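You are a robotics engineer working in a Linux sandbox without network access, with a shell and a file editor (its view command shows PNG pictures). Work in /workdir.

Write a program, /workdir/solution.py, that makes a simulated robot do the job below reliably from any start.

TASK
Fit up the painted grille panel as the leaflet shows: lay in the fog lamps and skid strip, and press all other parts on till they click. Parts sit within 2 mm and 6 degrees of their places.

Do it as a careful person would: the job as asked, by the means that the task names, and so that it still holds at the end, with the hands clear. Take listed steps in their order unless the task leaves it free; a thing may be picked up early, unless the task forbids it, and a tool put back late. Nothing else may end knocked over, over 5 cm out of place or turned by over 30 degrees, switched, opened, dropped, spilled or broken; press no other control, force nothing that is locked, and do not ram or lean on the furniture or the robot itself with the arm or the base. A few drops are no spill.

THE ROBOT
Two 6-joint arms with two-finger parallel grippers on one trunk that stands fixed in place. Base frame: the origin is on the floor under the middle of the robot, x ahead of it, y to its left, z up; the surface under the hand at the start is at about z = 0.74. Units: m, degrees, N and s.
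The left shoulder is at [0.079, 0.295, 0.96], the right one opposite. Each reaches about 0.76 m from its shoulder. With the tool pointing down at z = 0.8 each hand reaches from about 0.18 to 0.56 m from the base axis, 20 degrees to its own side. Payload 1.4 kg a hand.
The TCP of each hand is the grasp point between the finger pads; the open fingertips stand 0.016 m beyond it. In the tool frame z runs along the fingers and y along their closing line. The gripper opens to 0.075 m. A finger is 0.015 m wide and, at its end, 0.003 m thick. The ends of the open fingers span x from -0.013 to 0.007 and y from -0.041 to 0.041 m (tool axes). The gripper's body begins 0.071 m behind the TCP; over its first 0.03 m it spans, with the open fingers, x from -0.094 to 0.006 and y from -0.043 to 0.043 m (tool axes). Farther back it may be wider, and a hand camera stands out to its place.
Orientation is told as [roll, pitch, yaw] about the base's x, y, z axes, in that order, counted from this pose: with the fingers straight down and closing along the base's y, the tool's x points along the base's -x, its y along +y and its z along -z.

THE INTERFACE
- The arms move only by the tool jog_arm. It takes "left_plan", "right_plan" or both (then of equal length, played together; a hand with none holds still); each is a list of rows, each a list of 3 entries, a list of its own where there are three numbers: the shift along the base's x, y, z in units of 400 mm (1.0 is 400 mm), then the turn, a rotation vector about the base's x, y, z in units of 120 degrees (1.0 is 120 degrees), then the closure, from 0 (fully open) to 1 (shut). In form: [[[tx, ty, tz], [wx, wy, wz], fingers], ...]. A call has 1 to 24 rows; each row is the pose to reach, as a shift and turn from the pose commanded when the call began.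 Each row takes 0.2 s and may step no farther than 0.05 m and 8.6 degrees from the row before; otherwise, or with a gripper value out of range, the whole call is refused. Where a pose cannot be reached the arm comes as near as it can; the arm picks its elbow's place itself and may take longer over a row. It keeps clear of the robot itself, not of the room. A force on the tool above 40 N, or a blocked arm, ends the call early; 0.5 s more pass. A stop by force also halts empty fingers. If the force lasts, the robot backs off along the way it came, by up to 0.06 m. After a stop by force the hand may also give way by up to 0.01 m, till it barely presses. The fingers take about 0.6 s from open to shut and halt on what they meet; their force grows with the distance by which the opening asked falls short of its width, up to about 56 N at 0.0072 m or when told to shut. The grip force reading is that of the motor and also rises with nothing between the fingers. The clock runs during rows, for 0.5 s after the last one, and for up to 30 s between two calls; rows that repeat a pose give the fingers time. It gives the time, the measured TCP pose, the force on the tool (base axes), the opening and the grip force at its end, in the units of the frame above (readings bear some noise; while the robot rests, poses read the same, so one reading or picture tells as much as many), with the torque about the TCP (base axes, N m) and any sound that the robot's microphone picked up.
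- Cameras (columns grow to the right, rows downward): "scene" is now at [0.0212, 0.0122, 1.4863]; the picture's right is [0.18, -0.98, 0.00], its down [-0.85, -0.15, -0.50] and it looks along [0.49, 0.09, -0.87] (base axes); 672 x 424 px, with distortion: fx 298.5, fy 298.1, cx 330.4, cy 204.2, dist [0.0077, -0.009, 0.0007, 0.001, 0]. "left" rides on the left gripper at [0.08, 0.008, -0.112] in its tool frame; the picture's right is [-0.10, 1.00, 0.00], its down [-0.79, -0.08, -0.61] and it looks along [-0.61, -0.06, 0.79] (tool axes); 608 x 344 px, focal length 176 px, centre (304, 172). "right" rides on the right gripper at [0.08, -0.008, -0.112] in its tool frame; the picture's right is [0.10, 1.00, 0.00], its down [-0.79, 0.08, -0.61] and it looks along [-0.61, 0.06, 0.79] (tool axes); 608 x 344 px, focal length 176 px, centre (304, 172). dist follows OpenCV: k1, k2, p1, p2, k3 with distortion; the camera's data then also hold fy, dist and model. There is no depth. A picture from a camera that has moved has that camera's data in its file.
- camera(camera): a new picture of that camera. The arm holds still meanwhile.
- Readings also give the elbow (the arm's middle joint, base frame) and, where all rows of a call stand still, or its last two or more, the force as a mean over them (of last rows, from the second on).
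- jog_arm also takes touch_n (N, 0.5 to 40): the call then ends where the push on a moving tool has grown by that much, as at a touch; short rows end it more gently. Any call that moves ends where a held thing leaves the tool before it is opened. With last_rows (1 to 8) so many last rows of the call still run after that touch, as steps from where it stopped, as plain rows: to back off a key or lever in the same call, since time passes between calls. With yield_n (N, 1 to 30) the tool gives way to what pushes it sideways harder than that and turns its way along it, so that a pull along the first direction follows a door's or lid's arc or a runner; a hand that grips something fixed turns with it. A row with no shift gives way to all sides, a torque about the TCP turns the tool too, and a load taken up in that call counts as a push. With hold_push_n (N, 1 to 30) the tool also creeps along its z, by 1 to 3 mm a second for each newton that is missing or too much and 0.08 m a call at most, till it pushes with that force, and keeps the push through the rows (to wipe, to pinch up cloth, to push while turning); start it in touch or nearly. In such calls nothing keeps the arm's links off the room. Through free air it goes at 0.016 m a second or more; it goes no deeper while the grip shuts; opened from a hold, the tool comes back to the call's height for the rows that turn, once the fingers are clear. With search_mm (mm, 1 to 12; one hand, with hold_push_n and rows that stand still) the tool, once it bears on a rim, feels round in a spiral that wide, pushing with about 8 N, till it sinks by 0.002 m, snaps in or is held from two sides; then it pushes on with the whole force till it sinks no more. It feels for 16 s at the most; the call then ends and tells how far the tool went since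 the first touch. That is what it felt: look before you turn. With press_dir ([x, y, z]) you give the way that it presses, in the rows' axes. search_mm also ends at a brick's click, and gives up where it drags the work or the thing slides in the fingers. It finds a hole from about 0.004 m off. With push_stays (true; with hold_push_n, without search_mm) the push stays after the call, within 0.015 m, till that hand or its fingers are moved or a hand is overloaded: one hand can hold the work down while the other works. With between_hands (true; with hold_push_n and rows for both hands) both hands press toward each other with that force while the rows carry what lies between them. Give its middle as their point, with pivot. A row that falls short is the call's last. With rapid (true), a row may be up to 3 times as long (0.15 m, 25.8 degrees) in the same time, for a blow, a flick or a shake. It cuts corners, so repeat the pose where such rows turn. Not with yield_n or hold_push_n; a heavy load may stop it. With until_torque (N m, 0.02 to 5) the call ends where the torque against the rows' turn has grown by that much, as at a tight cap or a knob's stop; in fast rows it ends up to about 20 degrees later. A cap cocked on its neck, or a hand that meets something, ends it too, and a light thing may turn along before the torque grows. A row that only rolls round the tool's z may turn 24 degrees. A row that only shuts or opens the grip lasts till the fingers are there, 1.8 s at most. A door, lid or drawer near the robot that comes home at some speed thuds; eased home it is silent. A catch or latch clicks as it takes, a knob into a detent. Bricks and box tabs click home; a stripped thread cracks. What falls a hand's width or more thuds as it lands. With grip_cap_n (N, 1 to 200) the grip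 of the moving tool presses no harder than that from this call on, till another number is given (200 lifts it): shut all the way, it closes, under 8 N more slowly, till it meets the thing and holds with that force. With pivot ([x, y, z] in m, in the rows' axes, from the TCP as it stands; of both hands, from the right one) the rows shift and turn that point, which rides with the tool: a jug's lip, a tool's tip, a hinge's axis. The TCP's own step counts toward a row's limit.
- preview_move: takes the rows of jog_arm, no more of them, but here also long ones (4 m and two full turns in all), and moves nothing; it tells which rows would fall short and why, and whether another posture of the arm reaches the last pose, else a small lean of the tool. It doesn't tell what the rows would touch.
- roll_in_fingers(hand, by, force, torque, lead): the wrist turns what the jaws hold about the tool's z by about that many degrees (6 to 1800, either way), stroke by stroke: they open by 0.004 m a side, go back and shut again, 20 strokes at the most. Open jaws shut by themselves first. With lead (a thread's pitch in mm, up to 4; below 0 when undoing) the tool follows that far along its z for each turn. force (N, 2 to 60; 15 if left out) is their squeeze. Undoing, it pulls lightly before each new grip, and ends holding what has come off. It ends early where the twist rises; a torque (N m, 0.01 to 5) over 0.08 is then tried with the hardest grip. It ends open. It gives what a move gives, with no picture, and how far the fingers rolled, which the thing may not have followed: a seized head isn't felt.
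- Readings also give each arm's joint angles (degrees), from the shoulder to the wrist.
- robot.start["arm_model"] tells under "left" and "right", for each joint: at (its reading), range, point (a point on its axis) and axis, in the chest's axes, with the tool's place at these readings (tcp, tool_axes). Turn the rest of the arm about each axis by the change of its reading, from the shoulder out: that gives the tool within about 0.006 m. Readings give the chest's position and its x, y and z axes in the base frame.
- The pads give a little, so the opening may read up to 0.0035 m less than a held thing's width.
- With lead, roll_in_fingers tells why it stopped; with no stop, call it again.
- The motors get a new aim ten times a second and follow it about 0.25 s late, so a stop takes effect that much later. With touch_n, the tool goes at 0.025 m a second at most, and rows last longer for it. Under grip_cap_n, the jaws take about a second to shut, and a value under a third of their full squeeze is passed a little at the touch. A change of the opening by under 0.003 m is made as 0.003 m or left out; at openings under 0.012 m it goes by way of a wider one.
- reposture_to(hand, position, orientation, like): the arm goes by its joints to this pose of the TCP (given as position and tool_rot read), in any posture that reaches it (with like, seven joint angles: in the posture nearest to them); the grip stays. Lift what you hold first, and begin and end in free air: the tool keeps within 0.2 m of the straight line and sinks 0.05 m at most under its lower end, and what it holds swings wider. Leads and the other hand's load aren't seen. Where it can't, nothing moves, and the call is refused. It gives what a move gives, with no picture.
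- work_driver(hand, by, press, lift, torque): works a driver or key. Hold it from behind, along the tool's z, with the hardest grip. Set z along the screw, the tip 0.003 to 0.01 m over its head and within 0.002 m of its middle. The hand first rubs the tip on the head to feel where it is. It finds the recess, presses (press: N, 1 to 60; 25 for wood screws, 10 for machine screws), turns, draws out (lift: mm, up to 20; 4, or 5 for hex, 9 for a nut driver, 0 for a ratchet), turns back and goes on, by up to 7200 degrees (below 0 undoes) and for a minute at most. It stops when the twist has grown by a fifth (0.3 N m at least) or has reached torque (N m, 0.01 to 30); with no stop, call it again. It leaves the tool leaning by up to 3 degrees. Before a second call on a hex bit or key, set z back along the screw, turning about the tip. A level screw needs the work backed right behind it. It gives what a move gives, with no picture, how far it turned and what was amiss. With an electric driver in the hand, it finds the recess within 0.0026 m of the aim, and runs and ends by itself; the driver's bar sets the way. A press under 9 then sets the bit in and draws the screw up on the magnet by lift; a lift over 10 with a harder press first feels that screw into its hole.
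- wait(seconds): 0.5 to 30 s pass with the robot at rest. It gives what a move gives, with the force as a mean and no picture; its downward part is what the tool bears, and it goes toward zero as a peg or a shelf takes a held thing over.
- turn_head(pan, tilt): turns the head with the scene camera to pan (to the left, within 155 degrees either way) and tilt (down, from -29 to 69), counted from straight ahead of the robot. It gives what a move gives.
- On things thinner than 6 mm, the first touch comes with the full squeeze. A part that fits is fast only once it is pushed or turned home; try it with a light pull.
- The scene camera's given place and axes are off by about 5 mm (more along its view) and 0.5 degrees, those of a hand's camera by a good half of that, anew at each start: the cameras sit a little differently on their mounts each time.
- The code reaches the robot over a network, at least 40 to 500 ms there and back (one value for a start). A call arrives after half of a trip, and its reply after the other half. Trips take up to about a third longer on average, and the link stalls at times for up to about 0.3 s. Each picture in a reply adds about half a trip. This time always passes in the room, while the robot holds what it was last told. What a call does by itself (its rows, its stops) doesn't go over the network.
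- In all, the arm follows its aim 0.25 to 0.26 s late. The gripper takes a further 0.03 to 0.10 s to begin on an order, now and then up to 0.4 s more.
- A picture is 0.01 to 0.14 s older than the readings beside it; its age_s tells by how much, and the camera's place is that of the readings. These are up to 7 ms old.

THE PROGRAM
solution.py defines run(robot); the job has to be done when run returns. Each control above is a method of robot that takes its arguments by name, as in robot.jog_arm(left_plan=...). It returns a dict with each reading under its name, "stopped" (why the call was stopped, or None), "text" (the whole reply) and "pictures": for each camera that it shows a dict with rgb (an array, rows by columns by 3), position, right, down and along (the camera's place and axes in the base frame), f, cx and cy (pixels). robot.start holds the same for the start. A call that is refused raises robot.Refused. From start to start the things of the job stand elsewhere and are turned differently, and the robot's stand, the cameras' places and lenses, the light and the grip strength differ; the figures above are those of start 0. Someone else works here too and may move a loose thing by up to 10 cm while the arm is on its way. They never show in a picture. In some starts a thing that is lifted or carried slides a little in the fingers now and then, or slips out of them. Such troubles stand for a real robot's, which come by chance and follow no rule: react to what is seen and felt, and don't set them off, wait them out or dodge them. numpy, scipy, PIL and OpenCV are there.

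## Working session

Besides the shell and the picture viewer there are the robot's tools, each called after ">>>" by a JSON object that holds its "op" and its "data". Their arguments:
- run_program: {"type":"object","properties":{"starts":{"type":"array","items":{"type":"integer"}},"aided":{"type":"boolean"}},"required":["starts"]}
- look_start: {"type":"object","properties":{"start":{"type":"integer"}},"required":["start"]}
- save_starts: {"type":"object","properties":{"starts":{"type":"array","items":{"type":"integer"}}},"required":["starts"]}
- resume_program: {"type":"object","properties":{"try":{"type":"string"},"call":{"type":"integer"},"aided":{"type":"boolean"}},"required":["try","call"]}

Start 0 reads:
clock: 0.0
left_position: [0.3251, 0.2254, 0.9702]
left_tool_rot: [0.2, -0.2, 0.0]
left_wrist_force: [0.2, -0.1, -0.1]
left_torque: [-0.03, 0.0, 0.0]
left_gripper_width: 0.075
left_grasp_force: 0.1
left_joint angles: [13.7, 9.9, 0.0, 96.0, 74.0, 90.2, 13.7]
left_elbow: [0.1241, 0.2849, 1.2201]
right_position: [0.2964, -0.4079, 0.969]
right_tool_rot: [-0.8, -0.1, -0.2]
right_wrist_force: [0.8, 0.3, 0.1]
right_torque: [-0.02, -0.04, 0.0]
right_gripper_width: 0.075
right_grasp_force: 0.1
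right_joint angles: [-20.7, 5.9, 0.0, 100.9, 72.9, 90.7, -20.6]
right_elbow: [0.104, -0.3171, 1.2231]
chest position: [0.0001, -0.0001, 0.9597]
chest axes: [[1.0, 0.0, 0.0], [0.0, 1.0, 0.0], [0.0, 0.0, 1.0]]
head pan, tilt: [10.3, 60.2]
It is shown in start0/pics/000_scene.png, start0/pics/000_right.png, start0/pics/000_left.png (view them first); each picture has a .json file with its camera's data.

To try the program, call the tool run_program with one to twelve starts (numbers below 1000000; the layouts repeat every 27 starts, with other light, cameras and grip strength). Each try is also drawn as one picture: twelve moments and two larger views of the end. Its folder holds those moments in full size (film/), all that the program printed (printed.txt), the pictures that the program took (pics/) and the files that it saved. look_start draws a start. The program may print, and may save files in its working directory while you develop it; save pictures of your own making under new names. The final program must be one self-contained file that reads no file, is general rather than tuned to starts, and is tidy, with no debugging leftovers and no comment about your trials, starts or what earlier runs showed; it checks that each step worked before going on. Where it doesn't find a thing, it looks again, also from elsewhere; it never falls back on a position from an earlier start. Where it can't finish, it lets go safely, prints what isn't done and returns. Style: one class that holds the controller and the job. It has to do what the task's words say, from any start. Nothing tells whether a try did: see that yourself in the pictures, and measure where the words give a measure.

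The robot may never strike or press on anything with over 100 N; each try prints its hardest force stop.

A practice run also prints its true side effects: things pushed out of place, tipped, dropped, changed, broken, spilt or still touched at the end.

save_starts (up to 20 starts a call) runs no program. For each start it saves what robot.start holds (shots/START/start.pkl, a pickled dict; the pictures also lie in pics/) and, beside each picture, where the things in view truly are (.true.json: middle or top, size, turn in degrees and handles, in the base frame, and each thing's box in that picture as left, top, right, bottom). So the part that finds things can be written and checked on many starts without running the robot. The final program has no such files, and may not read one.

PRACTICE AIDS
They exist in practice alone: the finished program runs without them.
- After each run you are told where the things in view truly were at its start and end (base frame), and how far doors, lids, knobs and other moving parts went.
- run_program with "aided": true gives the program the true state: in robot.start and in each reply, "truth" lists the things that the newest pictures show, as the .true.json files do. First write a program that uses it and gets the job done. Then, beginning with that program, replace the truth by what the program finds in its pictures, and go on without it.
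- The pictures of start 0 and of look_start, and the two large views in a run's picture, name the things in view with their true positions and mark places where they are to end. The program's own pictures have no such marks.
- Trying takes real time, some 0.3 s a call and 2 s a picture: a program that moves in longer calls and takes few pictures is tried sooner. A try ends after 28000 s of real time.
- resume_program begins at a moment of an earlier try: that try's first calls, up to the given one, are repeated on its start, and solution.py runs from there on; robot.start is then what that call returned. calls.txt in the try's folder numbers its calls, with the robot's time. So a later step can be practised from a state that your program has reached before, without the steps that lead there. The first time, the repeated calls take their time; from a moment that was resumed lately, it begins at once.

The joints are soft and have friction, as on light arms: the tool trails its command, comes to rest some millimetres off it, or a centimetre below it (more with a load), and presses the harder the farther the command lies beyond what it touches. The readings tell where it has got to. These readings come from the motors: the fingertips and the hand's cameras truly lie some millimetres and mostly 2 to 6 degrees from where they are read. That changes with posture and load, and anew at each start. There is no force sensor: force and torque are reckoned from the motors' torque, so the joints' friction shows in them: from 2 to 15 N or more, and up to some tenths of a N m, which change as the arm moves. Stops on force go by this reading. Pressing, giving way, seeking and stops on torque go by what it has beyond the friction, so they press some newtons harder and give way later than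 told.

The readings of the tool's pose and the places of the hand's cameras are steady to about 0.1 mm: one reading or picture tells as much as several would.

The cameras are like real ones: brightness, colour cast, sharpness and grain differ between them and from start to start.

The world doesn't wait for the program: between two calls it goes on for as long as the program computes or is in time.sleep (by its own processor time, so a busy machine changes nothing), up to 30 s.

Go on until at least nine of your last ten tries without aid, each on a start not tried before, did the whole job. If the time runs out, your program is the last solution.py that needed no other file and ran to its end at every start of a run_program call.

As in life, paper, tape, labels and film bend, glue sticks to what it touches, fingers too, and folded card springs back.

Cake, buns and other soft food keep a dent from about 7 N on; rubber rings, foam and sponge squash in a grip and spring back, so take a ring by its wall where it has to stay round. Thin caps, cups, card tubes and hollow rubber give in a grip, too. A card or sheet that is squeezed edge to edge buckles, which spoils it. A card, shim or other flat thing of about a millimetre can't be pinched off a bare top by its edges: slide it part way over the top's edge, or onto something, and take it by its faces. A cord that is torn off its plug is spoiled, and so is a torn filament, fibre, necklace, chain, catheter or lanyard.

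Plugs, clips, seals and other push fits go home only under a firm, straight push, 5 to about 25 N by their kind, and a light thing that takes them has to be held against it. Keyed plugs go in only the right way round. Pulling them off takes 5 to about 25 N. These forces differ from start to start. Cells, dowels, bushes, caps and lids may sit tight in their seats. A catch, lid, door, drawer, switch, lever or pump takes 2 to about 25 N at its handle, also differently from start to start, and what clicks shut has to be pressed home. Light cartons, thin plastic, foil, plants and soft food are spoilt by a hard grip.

```bash
cd /workdir; ls -laR . | head -50; cat start0/pics/*.json; nproc; free -g; python3 -c "import cv2, scipy, numpy; print(cv2.__version__, scipy.__version__, numpy.__version__)"
```

```text
.:
total 16
drwxr-xr-x  4 agent agent 4096 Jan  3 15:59 .
drwxr-xr-x 22 root  root  4096 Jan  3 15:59 ..
drwxr-xr-x  2 agent agent 4096 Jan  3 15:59 pics
drwxr-xr-x  3 agent agent 4096 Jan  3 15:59 start0

./pics:
total 8
drwxr-xr-x 2 agent agent 4096 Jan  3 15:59 .
drwxr-xr-x 4 agent agent 4096 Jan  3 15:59 ..

./start0:
total 12
drwxr-xr-x 3 agent agent 4096 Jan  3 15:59 .
drwxr-xr-x 4 agent agent 4096 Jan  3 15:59 ..
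drwxr-xr-x 2 agent agent 4096 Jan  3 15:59 pics

./start0/pics:
total 1104
drwxr-xr-x 2 agent agent   4096 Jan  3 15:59 .
drwxr-xr-x 3 agent agent   4096 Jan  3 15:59 ..
-rw-r--r-- 1 agent agent    198 Jan  1  1970 000_left.json
-rw-r--r-- 1 agent agent 385664 Jan  1  1970 000_left.png
-rw-r--r-- 1 agent agent    199 Jan  1  1970 000_right.json
-rw-r--r-- 1 agent agent 326010 Jan  1  1970 000_right.png
-rw-r--r-- 1 agent agent    272 Jan  1  1970 000_scene.json
-rw-r--r-- 1 agent agent 389261 Jan  1  1970 000_scene.png
{"position": [0.2447, 0.233, 1.0824], "right": [0.0964, 0.9954, 0.0041], "down": [0.7848, -0.0784, 0.6147], "along": [0.6122, -0.0561, -0.7887], "f": 176.3, "cx": 304.0, "cy": 172.0, "age_s": 0.042}{"position": [0.2162, -0.4149, 1.0808], "right": [-0.0953, 0.9953, -0.0136], "down": [0.786, 0.0837, 0.6125], "along": [0.6108, 0.0477, -0.7903], "f": 176.3, "cx": 304.0, "cy": 172.0, "age_s": 0.031}{"position": [0.0212, 0.0122, 1.4863], "right": [0.178, -0.984, 0.0], "down": [-0.8536, -0.1544, -0.4974], "along": [0.4895, 0.0885, -0.8675], "f": 298.5, "cx": 330.4, "cy": 204.2, "fy": 298.1, "dist": [0.0077, -0.009, 0.0007, 0.001, 0], "model": "radial", "age_s": 0.031}2
               total        used        free      shared  buff/cache   available
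Mem:               3           0           3           0           0           3
Swap:              0           0           0
4.12.0 1.16.1 2.3.5
```

View /workdir/start0/pics/000_scene.png

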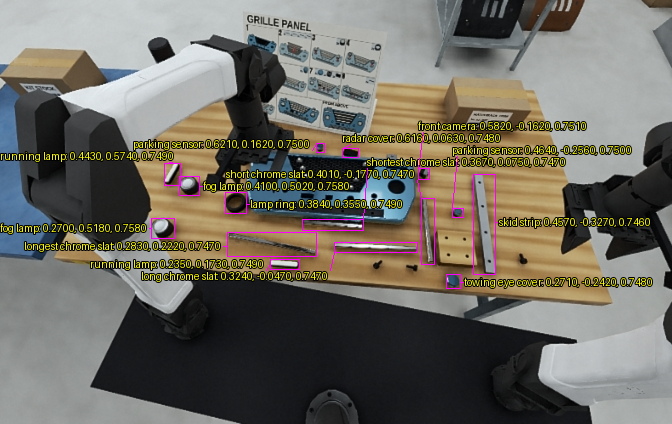

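View /workdir/start0/pics/000_left.png

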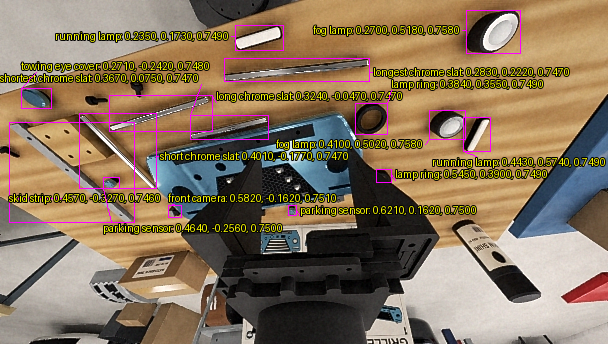

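View /workdir/start0/pics/000_right.png

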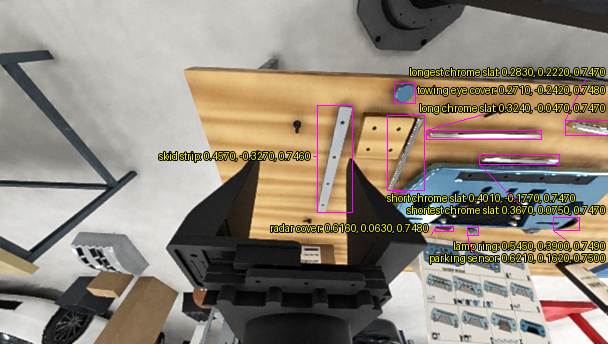

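>>> {"op": "save_starts", "data": {"starts": [0,1,2,3,4,5,6,7,8,9,10,11,12,13,14,15,16,17,18,19]}}

```text
shots/0: start.pkl, pics/000_scene.true.json, pics/000_right.true.json, pics/000_left.true.json
shots/1: start.pkl, pics/000_scene.true.json, pics/000_right.true.json, pics/000_left.true.json
shots/2: start.pkl, pics/000_scene.true.json, pics/000_right.true.json, pics/000_left.true.json
shots/3: start.pkl, pics/000_scene.true.json, pics/000_right.true.json, pics/000_left.true.json
shots/4: start.pkl, pics/000_scene.true.json, pics/000_right.true.json, pics/000_left.true.json
shots/5: start.pkl, pics/000_scene.true.json, pics/000_right.true.json, pics/000_left.true.json
shots/6: start.pkl, pics/000_scene.true.json, pics/000_right.true.json, pics/000_left.true.json
shots/7: start.pkl, pics/000_scene.true.json, pics/000_right.true.json, pics/000_left.true.json
shots/8: start.pkl, pics/000_scene.true.json, pics/000_right.true.json, pics/000_left.true.json
shots/9: start.pkl, pics/000_scene.true.json, pics/000_right.true.json, pics/000_left.true.json
shots/10: start.pkl, pics/000_scene.true.json, pics/000_right.true.json, pics/000_left.true.json
shots/11: start.pkl, pics/000_scene.true.json, pics/000_right.true.json, pics/000_left.true.json
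shots/12: start.pkl, pics/000_scene.true.json, pics/000_right.true.json, pics/000_left.true.json
shots/13: start.pkl, pics/000_scene.true.json, pics/000_right.true.json, pics/000_left.true.json
shots/14: start.pkl, pics/000_scene.true.json, pics/000_right.true.json, pics/000_left.true.json
shots/15: start.pkl, pics/000_scene.true.json, pics/000_right.true.json, pics/000_left.true.json
shots/16: start.pkl, pics/000_scene.true.json, pics/000_right.true.json, pics/000_left.true.json
shots/17: start.pkl, pics/000_scene.true.json, pics/000_right.true.json, pics/000_left.true.json
shots/18: start.pkl, pics/000_scene.true.json, pics/000_right.true.json, pics/000_left.true.json
shots/19: start.pkl, pics/000_scene.true.json, pics/000_right.true.json, pics/000_left.true.json
```

>>> {"op": "look_start", "data": {"start": 1}}

```text
clock: 0.0
left_position: [0.3215, 0.0911, 0.9716]
left_tool_rot: [-0.6, -0.4, -0.2]
left_wrist_force: [-0.2, -0.4, -0.4]
left_torque: [-0.07, 0.0, -0.01]
left_gripper_width: 0.0749
left_grasp_force: 0.1
left_joint angles: [34.2, 21.1, 0.0, 81.4, 76.8, 89.7, 34.0]
left_elbow: [0.155, 0.2351, 1.2061]
right_position: [0.3259, -0.2215, 0.9706]
right_tool_rot: [0.3, 0.1, 0.0]
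right_wrist_force: [-0.7, 0.5, -0.2]
right_torque: [-0.02, 0.01, -0.01]
right_gripper_width: 0.0749
right_grasp_force: 0.1
right_joint angles: [14.1, 10.4, 0.0, 95.4, 74.2, 89.7, 14.1]
right_elbow: [0.1259, -0.2832, 1.2201]
chest position: [-0.0, -0.0001, 0.96]
chest axes: [[1.0, -0.0003, 0.0], [0.0003, 1.0, 0.0], [0.0, 0.0, 1.0]]
head pan, tilt: [-10.8, 62.3]
pictures: runs/002_start1/pics/000_scene.png, runs/002_start1/pics/000_right.png, runs/002_start1/pics/000_left.png
```

```bash
cd /workdir; ls -R shots/0 runs; python3 -c "
import json,pickle
d=json.load(open('shots/0/pics/000_scene.true.json'))
for t in (d if isinstance(d,list) else d.items()): print(t)
s=pickle.load(open('shots/0/start.pkl','rb'))
for k,v in s.items():
    if k!='pictures': print(k,repr(v))
print({k:{a:(b if a!='rgb' else b.shape) for a,b in v.items()} for k,v in s['pictures'].items()})
"
```

```text
runs:
002_start1

runs/002_start1:
pics

runs/002_start1/pics:
000_left.json
000_left.png
000_right.json
000_right.png
000_scene.json
000_scene.png

shots/0:
pics
start.pkl

shots/0/pics:
000_left.json
000_left.png
000_left.true.json
000_right.json
000_right.png
000_right.true.json
000_scene.json
000_scene.png
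000_scene.true.json
('time_s', 0.0)
('things', [{'name': 'fog lamp', 'centre': [0.41, 0.502, 0.758], 'size': [0.048, 0.048, 0.036], 'yaw': -97.0, 'tilt': 0, 'foot_top_z': [0.74, 0.776], 'box': [179, 176, 199, 195]}, {'name': 'fog lamp', 'centre': [0.27, 0.518, 0.758], 'size': [0.048, 0.048, 0.036], 'yaw': 159.0, 'tilt': 0, 'foot_top_z': [0.74, 0.776], 'box': [151, 218, 174, 238]}, {'name': 'skid strip', 'centre': [0.457, -0.327, 0.746], 'size': [0.3, 0.024, 0.012], 'yaw': 3.0, 'tilt': 0, 'foot_top_z': [0.74, 0.752], 'box': [473, 174, 495, 274]}, {'name': 'longest chrome slat', 'centre': [0.283, 0.222, 0.747], 'size': [0.24, 0.012, 0.014], 'yaw': 88.0, 'tilt': 0, 'foot_top_z': [0.74, 0.754], 'box': [227, 232, 316, 256]}, {'name': 'long chrome slat', 'centre': [0.324, -0.047, 0.747], 'size': [0.214, 0.012, 0.014], 'yaw': -82.0, 'tilt': 0, 'foot_top_z': [0.74, 0.754], 'box': [334, 242, 417, 252]}, {'name': 'short chrome slat', 'centre': [0.401, -0.177, 0.747], 'size': [0.188, 0.012, 0.014], 'yaw': 7.0, 'tilt': 0, 'foot_top_z': [0.74, 0.754], 'box': [421, 198, 434, 264]}, {'name': 'shortest chrome slat', 'centre': [0.367, 0.075, 0.747], 'size': [0.162, 0.012, 0.014], 'yaw': 96.0, 'tilt': 0, 'foot_top_z': [0.74, 0.754], 'box': [302, 219, 363, 230]}, {'name': 'lamp ring', 'centre': [0.545, 0.39, 0.749], 'size': [0.057, 0.057, 0.018], 'yaw': 129.0, 'tilt': 0, 'foot_top_z': [0.74, 0.757]}, {'name': 'lamp ring', 'centre': [0.384, 0.355, 0.749], 'size': [0.057, 0.057, 0.018], 'yaw': 76.0, 'tilt': 0, 'foot_top_z': [0.74, 0.757], 'box': [225, 192, 246, 213]}, {'name': 'running lamp', 'centre': [0.443, 0.574, 0.749], 'size': [0.072, 0.016, 0.019], 'yaw': -1.0, 'tilt': 0, 'foot_top_z': [0.74, 0.759], 'box': [164, 163, 180, 185]}, {'name': 'running lamp', 'centre': [0.235, 0.173, 0.749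], 'size': [0.072, 0.016, 0.019], 'yaw': 96.0, 'tilt': 0, 'foot_top_z': [0.74, 0.759], 'box': [270, 259, 299, 269]}, {'name': 'parking sensor', 'centre': [0.621, 0.162, 0.75], 'size': [0.022, 0.022, 0.021], 'yaw': -51.0, 'tilt': 0, 'foot_top_z': [0.74, 0.761], 'box': [316, 143, 324, 152]}, {'name': 'parking sensor', 'centre': [0.464, -0.256, 0.75], 'size': [0.022, 0.022, 0.021], 'yaw': -4.0, 'tilt': 0, 'foot_top_z': [0.74, 0.761], 'box': [452, 208, 463, 217]}, {'name': 'radar cover', 'centre': [0.616, 0.063, 0.748], 'size': [0.046, 0.024, 0.017], 'yaw': -98.0, 'tilt': 0, 'foot_top_z': [0.74, 0.757], 'box': [342, 148, 358, 157]}, {'name': 'front camera', 'centre': [0.582, -0.162, 0.751], 'size': [0.026, 0.022, 0.027], 'yaw': -16.0, 'tilt': 90, 'foot_top_z': [0.74, 0.762], 'box': [418, 168, 429, 179]}, {'name': 'towing eye cover', 'centre': [0.271, -0.242, 0.748], 'size': [0.031, 0.031, 0.017], 'yaw': 130.0, 'tilt': 0, 'foot_top_z': [0.74, 0.757], 'box': [446, 274, 460, 288]}])
stopped None
text 'clock: 0.0\nleft_position: [0.3251, 0.2254, 0.9702]\nleft_tool_rot: [0.2, -0.2, 0.0]\nleft_wrist_force: [0.2, -0.1, -0.1]\nleft_torque: [-0.03, 0.0, 0.0]\nleft_gripper_width: 0.075\nleft_grasp_force: 0.1\nleft_joint angles: [13.7, 9.9, 0.0, 96.0, 74.0, 90.2, 13.7]\nleft_elbow: [0.1241, 0.2849, 1.2201]\nright_position: [0.2964, -0.4079, 0.969]\nright_tool_rot: [-0.8, -0.1, -0.2]\nright_wrist_force: [0.8, 0.3, 0.1]\nright_torque: [-0.02, -0.04, 0.0]\nright_gripper_width: 0.075\nright_grasp_force: 0.1\nright_joint angles: [-20.7, 5.9, 0.0, 100.9, 72.9, 90.7, -20.6]\nright_elbow: [0.104, -0.3171, 1.2231]\nchest position: [0.0001, -0.0001, 0.9597]\nchest axes: [[1.0, 0.0, 0.0], [0.0, 1.0, 0.0], [0.0, 0.0, 1.0]]\nhead pan, tilt: [10.3, 60.2]'
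clock 0.0
left_position [0.3251, 0.2254, 0.9702]
left_tool_rot [0.2, -0.2, 0.0]
left_wrist_force [0.2, -0.1, -0.1]
left_torque [-0.03, 0.0, 0.0]
left_gripper_width 0.075
left_grasp_force 0.1
left_joint angles [13.7, 9.9, 0.0, 96.0, 74.0, 90.2, 13.7]
left_elbow [0.1241, 0.2849, 1.2201]
right_position [0.2964, -0.4079, 0.969]
right_tool_rot [-0.8, -0.1, -0.2]
right_wrist_force [0.8, 0.3, 0.1]
right_torque [-0.02, -0.04, 0.0]
right_gripper_width 0.075
right_grasp_force 0.1
right_joint angles [-20.7, 5.9, 0.0, 100.9, 72.9, 90.7, -20.6]
right_elbow [0.104, -0.3171, 1.2231]
chest position [0.0001, -0.0001, 0.9597]
chest axes [[1.0, 0.0, 0.0], [0.0, 1.0, 0.0], [0.0, 0.0, 1.0]]
head pan, tilt [10.3, 60.2]
arm_model {'left': {'at': [13.69, 9.9, 0.0, 96.04, 73.96, 90.24, 13.7], 'range': [[-148.0, 173.0], [-88.0, 118.0], [0.0, 0.0], [2.0, 175.0], [-88.0, 88.0], [2.0, 178.0], [-118.0, 118.0]], 'point': [[0.06, 0.3, -0.0409], [0.0794, 0.2952, 0.0], [0.0794, 0.2952, 0.0], [0.1235, 0.2845, 0.2601], [0.3684, 0.2248, 0.2505], [0.4069, 0.2155, 0.1766], [0.3686, 0.225, 0.1412]], 'axis': [[0.0, 0.0, -1.0], [0.2367, 0.9716, 0.0], [0.0, 0.0, 0.0], [0.2367, 0.9716, 0.0], [0.2367, 0.9716, 0.0], [0.9716, -0.2367, 0.0018], [-0.0027, -0.0036, 1.0]], 'slides': [False, False, False, False, False, False, False], 'tcp': [0.325, 0.2254, 0.0101], 'tool_axes': [[-1.0, -0.0002, -0.0027], [-0.0002, 1.0, 0.0036], [0.0027, 0.0036, -1.0]]}, 'right': {'at': [-20.73, 5.93, 0.0, 100.87, 72.87, 90.69, -20.57], 'range': [[-148.0, 173.0], [-88.0, 118.0], [0.0, 0.0], [2.0, 175.0], [-88.0, 88.0], [2.0, 178.0], [-118.0, 118.0]], 'point': [[0.06, -0.3, -0.0409], [0.0787, -0.3071, 0.0], [0.0787, -0.3071, 0.0], [0.1042, -0.3167, 0.2626], [0.3398, -0.4059, 0.2492], [0.3771, -0.42, 0.1754], [0.3402, -0.4065, 0.1399]], 'axis':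 [[0.0, 0.0, 1.0], [0.3539, 0.9353, 0.0], [0.0, 0.0, 0.0], [0.3539, 0.9353, 0.0], [0.3539, 0.9353, 0.0], [-0.9353, 0.3539, -0.0057], [0.0011, -0.0133, -0.9999]], 'slides': [False, False, False, False, False, False, False], 'tcp': [0.2964, -0.4081, 0.0088], 'tool_axes': [[-1.0, 0.0028, -0.0011], [0.0029, 0.9999, -0.0133], [0.0011, -0.0133, -0.9999]]}}
{'scene': {'position': array([0.0212, 0.0122, 1.4863]), 'right': array([ 0.178, -0.984,  0.   ]), 'down': array([-0.8536, -0.1544, -0.4974]), 'along': array([ 0.4895,  0.0885, -0.8675]), 'f': 298.5, 'cx': 330.4, 'cy': 204.2, 'fy': 298.1, 'dist': array([ 0.0077, -0.009 ,  0.0007,  0.001 ,  0.    ]), 'model': 'radial', 'age_s': 0.031, 'rgb': (424, 672, 3)}, 'right': {'position': array([ 0.2162, -0.4149,  1.0808]), 'right': array([-0.0953,  0.9953, -0.0136]), 'down': array([0.786 , 0.0837, 0.6125]), 'along': array([ 0.6108,  0.0477, -0.7903]), 'f': 176.3, 'cx': 304.0, 'cy': 172.0, 'age_s': 0.031, 'rgb': (344, 608, 3)}, 'left': {'position': array([0.2447, 0.233 , 1.0824]), 'right': array([0.0964, 0.9954, 0.0041]), 'down': array([ 0.7848, -0.0784,  0.6147]), 'along': array([ 0.6122, -0.0561, -0.7887]), 'f': 176.3, 'cx': 304.0, 'cy': 172.0, 'age_s': 0.042, 'rgb': (344, 608, 3)}}
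```

View /workdir/runs/002_start1/pics/000_scene.png

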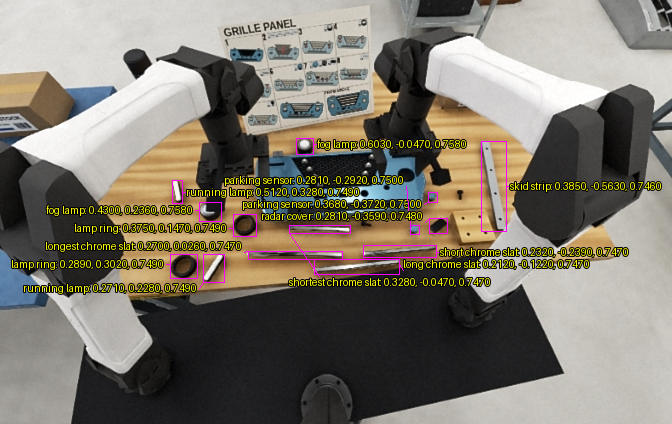

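```bash
cd /workdir; mkdir -p v; python3 -c "
import cv2
im=cv2.imread('shots/1/pics/000_scene.png')
c=im[0:290,150:530]
cv2.imwrite('v/a.png',cv2.resize(c,None,fx=4,fy=4,interpolation=cv2.INTER_CUBIC))
ims=[cv2.imread(f'shots/{i}/pics/000_scene.png') for i in range(2,11)]
import numpy as np
cv2.imwrite('v/b.png',np.vstack([np.hstack(ims[i*3:i*3+3]) for i in range(3)]))
"
```

```text
(no output)
```

View /workdir/v/a.png

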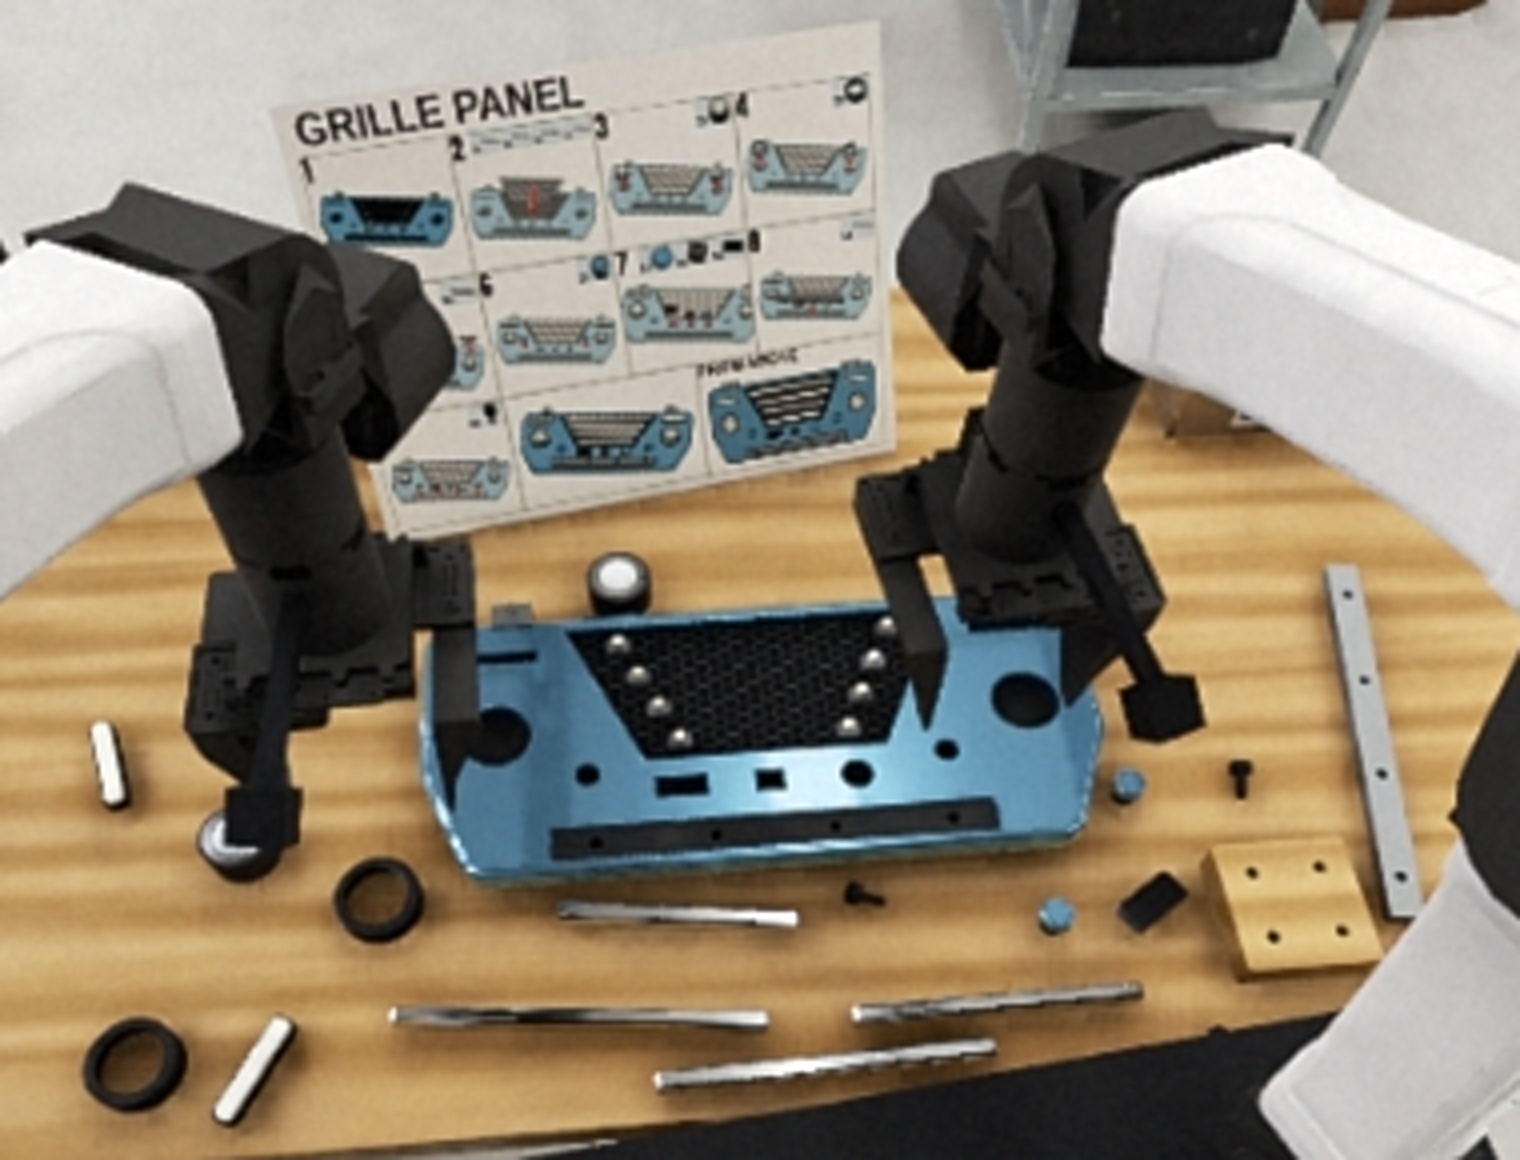

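View /workdir/v/b.png

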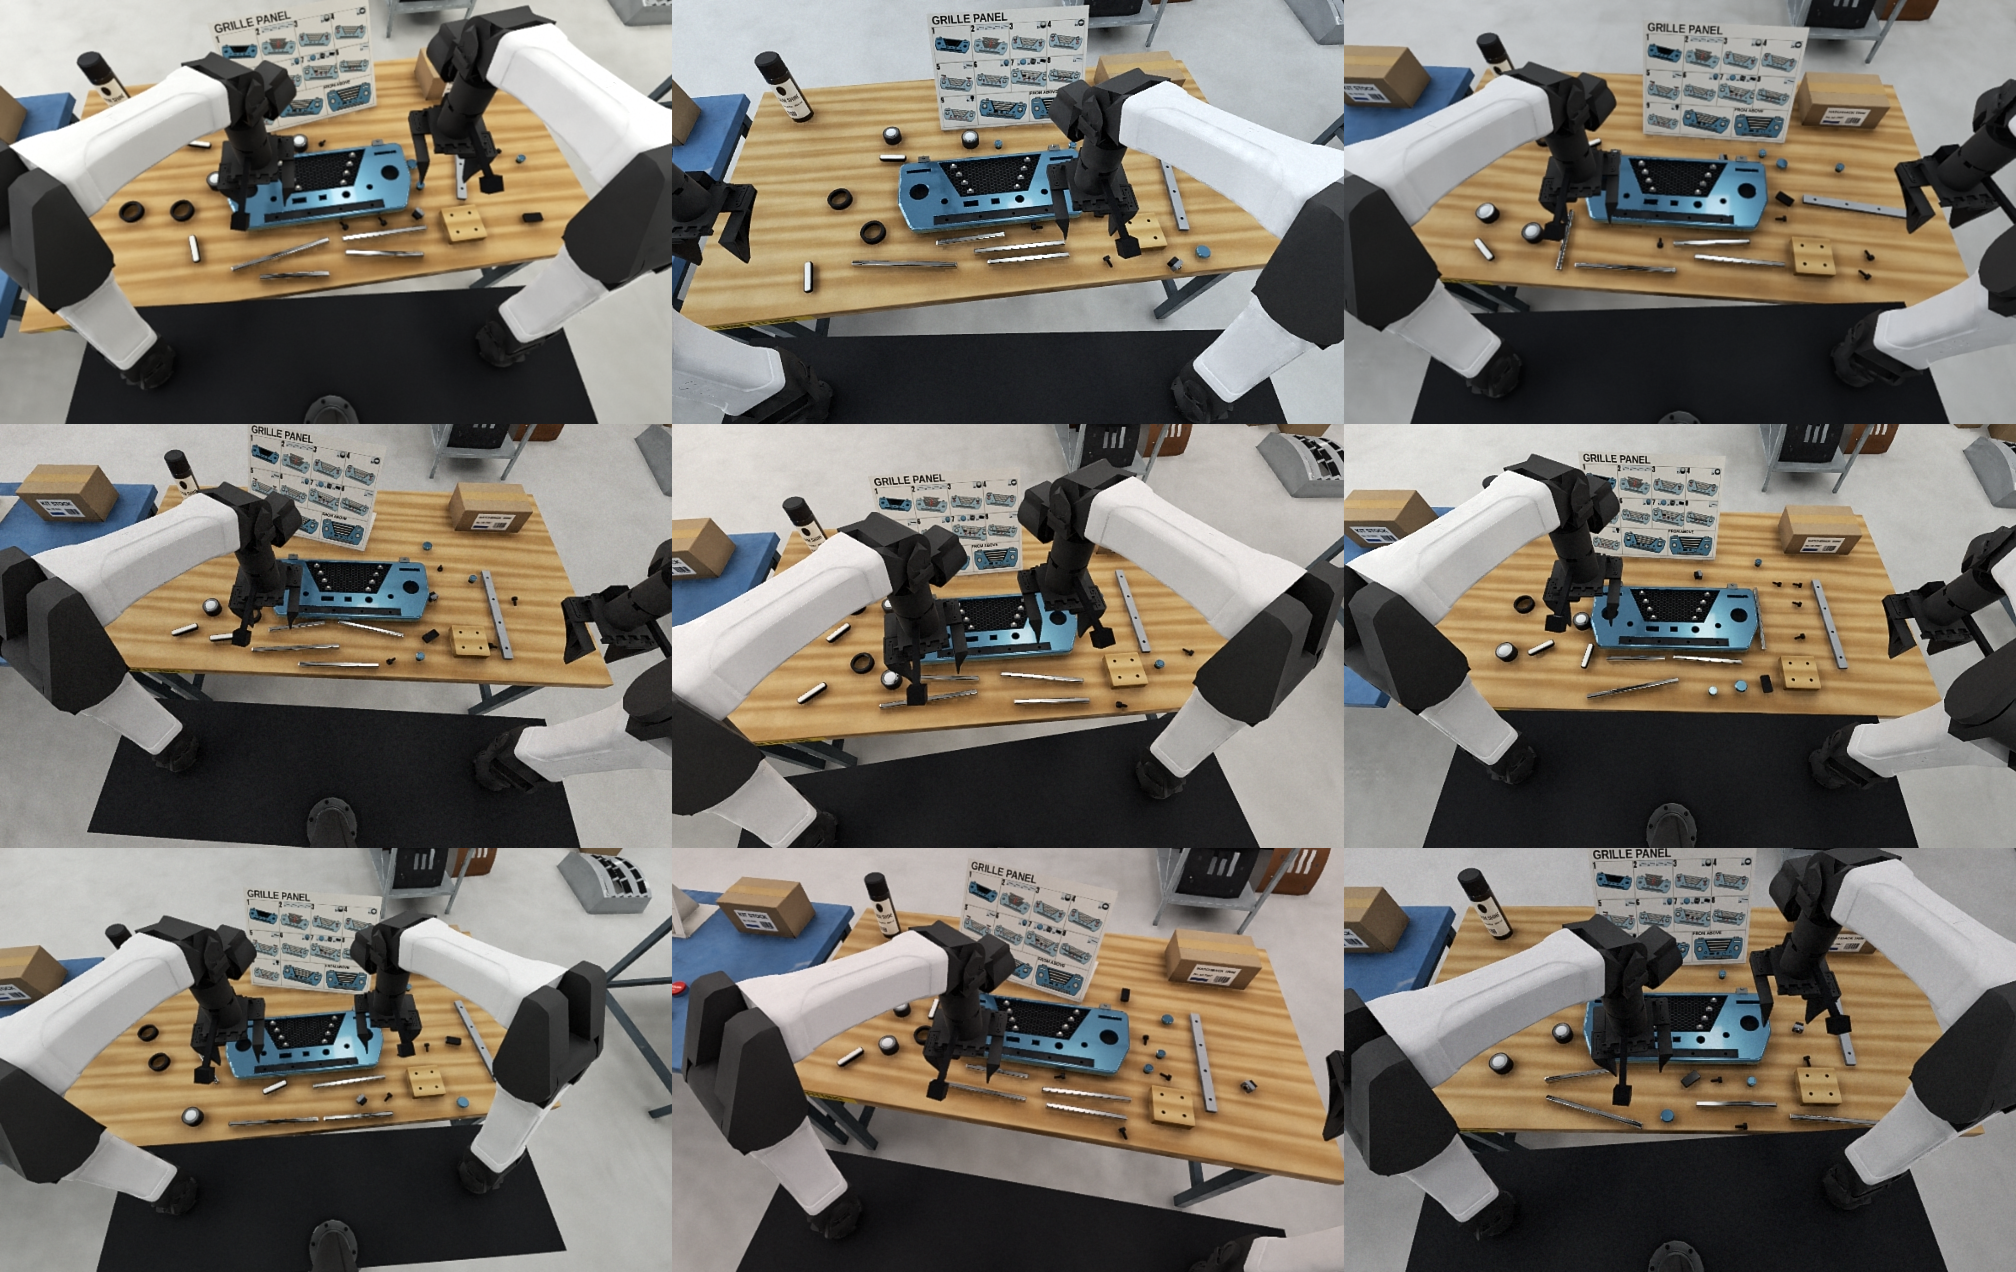

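```bash
cd /workdir; python3 -c "
import json,collections
for i in range(20):
  for cam in ['scene','left','right']:
    d=json.load(open(f'shots/{i}/pics/000_{cam}.true.json'))
    c=collections.Counter(t['name'] for t in d['things'])
    print(i,cam,list(d.keys()),len(d['things']),[k for k in c if k not in ('fog lamp','skid strip','lamp ring','running lamp','parking sensor','radar cover','front camera','towing eye cover') and 'slat' not in k])
" | awk '{print}' | head -70; python3 -c "
import json,collections
D=collections.defaultdict(list)
for i in range(20):
    d=json.load(open(f'/workdir/shots/{i}/pics/000_scene.true.json'))
    for t in d['things']: D[t['name']].append((i,t['centre'],t['size'],t['yaw'],t['tilt'],t['foot_top_z']))
import numpy as np
for k,v in D.items():
    c=np.array([a[1] for a in v]); print(k,len(v),c.min(0),c.max(0),set(tuple(a[2]) for a in v),set(a[4] for a in v), set(tuple(a[5]) for a in v)); print('   yaw',[a[3] for a in v])
"
```

```text
0 scene ['time_s', 'things'] 16 []
0 left ['time_s', 'things'] 16 []
0 right ['time_s', 'things'] 16 []
1 scene ['time_s', 'things'] 16 []
1 left ['time_s', 'things'] 16 []
1 right ['time_s', 'things'] 16 []
2 scene ['time_s', 'things'] 16 []
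2 left ['time_s', 'things'] 16 []
2 right ['time_s', 'things'] 16 []
3 scene ['time_s', 'things'] 16 []
3 left ['time_s', 'things'] 16 []
3 right ['time_s', 'things'] 16 []
4 scene ['time_s', 'things'] 16 []
4 left ['time_s', 'things'] 16 []
4 right ['time_s', 'things'] 16 []
5 scene ['time_s', 'things'] 16 []
5 left ['time_s', 'things'] 16 []
5 right ['time_s', 'things'] 16 []
6 scene ['time_s', 'things'] 16 ['push rivet']
6 left ['time_s', 'things'] 16 ['push rivet']
6 right ['time_s', 'things'] 16 ['push rivet']
7 scene ['time_s', 'things'] 16 []
7 left ['time_s', 'things'] 16 []
7 right ['time_s', 'things'] 16 []
8 scene ['time_s', 'things'] 16 []
8 left ['time_s', 'things'] 16 []
8 right ['time_s', 'things'] 16 []
9 scene ['time_s', 'things'] 16 []
9 left ['time_s', 'things'] 16 []
9 right ['time_s', 'things'] 16 []
10 scene ['time_s', 'things'] 16 []
10 left ['time_s', 'things'] 16 []
10 right ['time_s', 'things'] 16 []
11 scene ['time_s', 'things'] 16 []
11 left ['time_s', 'things'] 16 []
11 right ['time_s', 'things'] 16 []
12 scene ['time_s', 'things'] 16 []
12 left ['time_s', 'things'] 16 []
12 right ['time_s', 'things'] 16 []
13 scene ['time_s', 'things'] 16 []
13 left ['time_s', 'things'] 16 []
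13 right ['time_s', 'things'] 16 []
14 scene ['time_s', 'things'] 16 []
14 left ['time_s', 'things'] 16 []
14 right ['time_s', 'things'] 16 []
15 scene ['time_s', 'things'] 16 []
15 left ['time_s', 'things'] 16 []
15 right ['time_s', 'things'] 16 []
16 scene ['time_s', 'things'] 16 ['push rivet']
16 left ['time_s', 'things'] 16 ['push rivet']
16 right ['time_s', 'things'] 16 ['push rivet']
17 scene ['time_s', 'things'] 16 []
17 left ['time_s', 'things'] 16 []
17 right ['time_s', 'things'] 16 []
18 scene ['time_s', 'things'] 16 []
18 left ['time_s', 'things'] 16 []
18 right ['time_s', 'things'] 16 []
19 scene ['time_s', 'things'] 16 ['push rivet']
19 left ['time_s', 'things'] 16 ['push rivet']
19 right ['time_s', 'things'] 16 ['push rivet']
fog lamp 39 [ 0.205 -0.047  0.758] [0.733 0.555 0.758] {(0.048, 0.048, 0.036)} {0} {(0.74, 0.776)}
   yaw [-97.0, 159.0, -17.0, -159.0, 76.0, 63.0, 59.0, -52.0, 104.0, 109.0, -24.0, -128.0, -4.0, 109.0, 154.0, 149.0, -78.0, -122.0, -162.0, 7.0, -20.0, -146.0, -93.0, -154.0, 47.0, 142.0, -177.0, 7.0, 138.0, -140.0, 5.0, 21.0, 18.0, 84.0, -137.0, 7.0, -76.0, -10.0, 0.0]
skid strip 20 [ 0.348 -0.563  0.746] [ 0.631 -0.316  0.746] {(0.3, 0.024, 0.012)} {0} {(0.74, 0.752)}
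   yaw [3.0, -16.0, -12.0, -3.0, -102.0, 1.0, -6.0, 2.0, 7.0, 0.0, -5.0, 2.0, 6.0, 178.0, 161.0, 3.0, -5.0, -174.0, 2.0, 1.0]
longest chrome slat 20 [0.194 0.026 0.747] [0.385 0.332 0.747] {(0.24, 0.012, 0.014)} {0} {(0.74, 0.754)}
   yaw [88.0, -101.0, -75.0, -92.0, 85.0, -84.0, -89.0, -78.0, -91.0, 87.0, 70.0, -93.0, -83.0, 93.0, -79.0, 103.0, -99.0, -89.0, -85.0, -94.0]
long chrome slat 20 [ 0.18  -0.386  0.747] [0.47  0.101 0.747] {(0.214, 0.012, 0.014)} {0} {(0.74, 0.754)}
   yaw [-82.0, -94.0, -85.0, -85.0, -97.0, -88.0, -103.0, 179.0, 95.0, -88.0, -98.0, -87.0, -89.0, -98.0, -84.0, -94.0, 84.0, -85.0, -85.0, -87.0]
short chrome slat 20 [ 0.181 -0.239  0.747] [0.414 0.044 0.747] {(0.188, 0.012, 0.014)} {0} {(0.74, 0.754)}
   yaw [7.0, -95.0, -94.0, 95.0, 90.0, 79.0, 83.0, -94.0, -89.0, -91.0, -94.0, -95.0, -84.0, -100.0, -102.0, 101.0, -88.0, -92.0, 101.0, -92.0]
shortest chrome slat 20 [ 0.239 -0.047  0.747] [0.444 0.351 0.747] {(0.162, 0.012, 0.014)} {0} {(0.74, 0.754)}
   yaw [96.0, -103.0, -90.0, -82.0, -3.0, -79.0, -100.0, -88.0, 32.0, -92.0, -84.0, -112.0, -78.0, -70.0, 84.0, -73.0, -79.0, -93.0, 121.0, 103.0]
lamp ring 40 [0.289 0.147 0.749] [0.766 0.639 0.749] {(0.057, 0.057, 0.018)} {0} {(0.74, 0.757)}
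   yaw [129.0, 76.0, -97.0, -13.0, -76.0, -1.0, -135.0, -151.0, -24.0, -39.0, 27.0, -113.0, -146.0, -129.0, 165.0, -157.0, 129.0, -26.0, 167.0, 173.0, 157.0, 6.0, 104.0, -117.0, 113.0, -141.0, 6.0, -46.0, -122.0, -131.0, -132.0, -143.0, -18.0, -88.0, -143.0, 60.0, 18.0, 13.0, -108.0, -163.0]
running lamp 40 [0.233 0.14  0.749] [0.662 0.593 0.749] {(0.072, 0.016, 0.019)} {0} {(0.74, 0.759)}
   yaw [-1.0, 96.0, -168.0, -35.0, 78.0, -162.0, 88.0, 15.0, -63.0, -136.0, 115.0, -80.0, 132.0, 123.0, -9.0, -58.0, 85.0, -67.0, 0.0, -37.0, -94.0, -21.0, -19.0, -70.0, -162.0, 120.0, 16.0, 79.0, 0.0, -98.0, -39.0, 43.0, -93.0, 111.0, -139.0, -98.0, -38.0, -112.0, 106.0, -1.0]
parking sensor 38 [ 0.242 -0.561  0.75 ] [0.697 0.162 0.75 ] {(0.022, 0.022, 0.021)} {0} {(0.74, 0.761)}
   yaw [-51.0, -4.0, 28.0, 147.0, -155.0, -81.0, -162.0, -154.0, 107.0, 83.0, 55.0, 126.0, -125.0, -69.0, -143.0, 95.0, -44.0, 131.0, -95.0, 37.0, -94.0, -70.0, -49.0, 43.0, -57.0, -92.0, 80.0, 60.0, -41.0, -99.0, -59.0, -3.0, -77.0, 148.0, 34.0, 106.0, 2.0, -116.0]
radar cover 20 [ 0.264 -0.531  0.748] [0.76  0.063 0.748] {(0.046, 0.024, 0.017)} {0} {(0.74, 0.757)}
   yaw [-98.0, 117.0, -90.0, 174.0, 48.0, 125.0, 95.0, 6.0, -106.0, -7.0, 124.0, -170.0, 19.0, -154.0, 145.0, -34.0, -120.0, 23.0, -134.0, 104.0]
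front camera 19 [ 0.2   -0.584  0.751] [0.704 0.001 0.751] {(0.026, 0.022, 0.027)} {90} {(0.74, 0.762)}
   yaw [-16.0, -29.0, 37.0, -53.0, -178.0, -59.0, 13.0, 131.0, -147.0, -113.0, 133.0, -46.0, -12.0, -66.0, -117.0, 139.0, -12.0, 110.0, 94.0]
towing eye cover 20 [ 0.243 -0.531  0.748] [0.737 0.    0.748] {(0.031, 0.031, 0.017)} {0} {(0.74, 0.757)}
   yaw [130.0, -61.0, 147.0, 3.0, -157.0, 17.0, 172.0, -154.0, -111.0, -173.0, 137.0, -144.0, -145.0, -89.0, 175.0, 170.0, 23.0, -176.0, 80.0, -49.0]
push rivet 4 [ 0.348 -0.572  0.746] [ 0.425 -0.339  0.746] {(0.016, 0.016, 0.028)} {75} {(0.735, 0.758)}
   yaw [-141.0, 34.0, -99.0, -34.0]
```

>>> {"op": "save_starts", "data": {"starts": [20,21,22,23,24,25,26]}}

```text
shots/20: start.pkl, pics/000_scene.true.json, pics/000_right.true.json, pics/000_left.true.json
shots/21: start.pkl, pics/000_scene.true.json, pics/000_right.true.json, pics/000_left.true.json
shots/22: start.pkl, pics/000_scene.true.json, pics/000_right.true.json, pics/000_left.true.json
shots/23: start.pkl, pics/000_scene.true.json, pics/000_right.true.json, pics/000_left.true.json
shots/24: start.pkl, pics/000_scene.true.json, pics/000_right.true.json, pics/000_left.true.json
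shots/25: start.pkl, pics/000_scene.true.json, pics/000_right.true.json, pics/000_left.true.json
shots/26: start.pkl, pics/000_scene.true.json, pics/000_right.true.json, pics/000_left.true.json
```

```bash
cd /workdir; mkdir -p dev; cat > dev/kin.py <<'EOF'
import numpy as np, pickle
from scipy.spatial.transform import Rotation as Rot
R0=np.diag([-1.,1.,-1.])
def rv(v): return Rot.from_rotvec(v).as_matrix()
def rpy2R(r): return Rot.from_euler('xyz',r,degrees=True).as_matrix()@R0
class Arm:
    def __init__(s,m,chest):
        k=[0,1,3,4,5,6]
        s.at=np.radians(np.array(m['at'])[k]); s.rng=np.radians(np.array(m['range'])[k])
        s.pt=np.array(m['point'])[k]+chest; ax=np.array(m['axis'])[k]; s.ax=ax/np.linalg.norm(ax,axis=1)[:,None]
        s.tcp=np.array(m['tcp'])+chest; s.R=np.array(m['tool_axes']).T
    def fk(s,q,full=False):
        R=np.eye(3); t=np.zeros(3); P=[];A=[]
        for i in range(6):
            P.append(R@s.pt[i]+t);A.append(R@s.ax[i])
            Ri=rv(s.ax[i]*(q[i]-s.at[i])); t=t+R@(s.pt[i]-Ri@s.pt[i]); R=R@Ri
        p=R@s.tcp+t
        return (p,R@s.R,np.array(P),np.array(A)) if full else (p,R@s.R)
    def ik(s,p,R,q=None,n=60):
        q=(s.at if q is None else q).copy()
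        for _ in range(n):
            a,Ra,P,A=s.fk(q,True)
            e=np.r_[p-a,0.2*Rot.from_matrix(R@Ra.T).as_rotvec()]
            if np.linalg.norm(e)<1e-5: break
            J=np.vstack([np.cross(A,a-P).T,0.2*A.T])
            d=np.linalg.solve(J.T@J+1e-4*np.eye(6),J.T@e); d*=min(1,0.4/np.abs(d).max())
            q=np.clip(q+d,s.rng[:,0],s.rng[:,1])
        return q,np.linalg.norm(e)
if __name__=='__main__':
    np.set_printoptions(precision=4,suppress=True,linewidth=200)
    for i in [0,1,5]:
      st=pickle.load(open(f'/workdir/shots/{i}/start.pkl','rb'))
      for h in ['left','right']:
        a=Arm(st['arm_model'][h],np.array(st['chest position']))
        p,R,P,A=a.fk(np.radians([0,0,90,90,90,0]),True)
        print(i,h,p,'\n',R,'\n',np.c_[P,A]) if i==0 else print(i,h,p,R.ravel())
    st=pickle.load(open(f'/workdir/shots/0/start.pkl','rb'))
    a=Arm(st['arm_model']['left'],np.array(st['chest position']))
    for pitch in [45,30,15,0,-15,-30,-45,-60,-75,-90]:
      for z in [0.755,0.85]:
        ok=[]
        for x in np.arange(0.0,0.9,0.01):
            q,e=a.ik(np.array([0.06+x,0.3,z]),rpy2R([0,pitch,0]),np.radians([0,30,70,50,90,0]))
            if e<1e-3: ok.append(x)
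        print(pitch,z,min(ok),max(ok),len(ok))
EOF
python3 dev/kin.py; python3 -c "
import cv2
im=cv2.imread('/workdir/shots/0/pics/000_left.png')
cv2.imwrite('/workdir/v/a.png',cv2.resize(im,None,fx=2.5,fy=2.5,interpolation=cv2.INTER_CUBIC))"
```

```text
0 left [0.2811 0.2998 1.0434] 
 [[-1.     -0.      0.    ]
 [-0.      1.     -0.0001]
 [-0.     -0.0001 -1.    ]] 
 [[ 0.0601  0.2999  0.9188  0.      0.     -1.    ]
 [ 0.0801  0.2998  0.9597  0.      1.      0.    ]
 [ 0.0801  0.2999  1.2237  0.      1.      0.    ]
 [ 0.3251  0.2998  1.2837  0.      1.      0.    ]
 [ 0.3646  0.2999  1.2098  1.     -0.      0.0001]
 [ 0.325   0.2999  1.1744 -0.      0.0001  1.    ]]
0 right [ 0.2811 -0.3001  1.0433] 
 [[-1.      0.0001 -0.    ]
 [-0.      1.     -0.    ]
 [ 0.0001 -0.     -1.    ]] 
 [[ 0.0601 -0.3001  0.9188  0.      0.      1.    ]
 [ 0.0801 -0.3001  0.9597 -0.0001  1.      0.    ]
 [ 0.0801 -0.3001  1.2237 -0.0001  1.      0.    ]
 [ 0.3251 -0.3001  1.2837 -0.0001  1.     -0.    ]
 [ 0.3646 -0.3001  1.2097 -1.     -0.0001  0.0001]
 [ 0.3251 -0.3001  1.1744 -0.     -0.     -1.    ]]
1 left [0.281  0.2999 1.0437] [-1.      0.0001 -0.0001  0.      1.      0.      0.0001 -0.     -1.    ]
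1 right [ 0.281  -0.3001  1.0437] [-1.     -0.0001 -0.     -0.      1.      0.      0.      0.     -1.    ]
5 left [0.2811 0.3001 1.0437] [-1.      0.      0.     -0.      1.     -0.     -0.0001 -0.     -1.    ]
5 right [ 0.281  -0.2999  1.0437] [-1.     -0.0001  0.     -0.0001  1.     -0.0001  0.     -0.0001 -1.    ]
45 0.755 0.0 0.28 29
45 0.85 0.0 0.23 24
30 0.755 0.0 0.35000000000000003 36
30 0.85 0.0 0.31 32
15 0.755 0.0 0.42 43
15 0.85 0.0 0.4 41
0 0.755 0.06 0.49 44
0 0.85 0.0 0.47000000000000003 48
-15 0.755 0.12 0.55 44
-15 0.85 0.01 0.54 54
-30 0.755 0.19 0.61 43
-30 0.85 0.07 0.6 54
-45 0.755 0.25 0.67 43
-45 0.85 0.14 0.66 53
-60 0.755 0.32 0.72 41
-60 0.85 0.28 0.72 45
-75 0.755 0.46 0.74 29
-75 0.85 0.34 0.75 42
-90 0.755 0.58 0.75 18
-90 0.85 0.53 0.77 25
```

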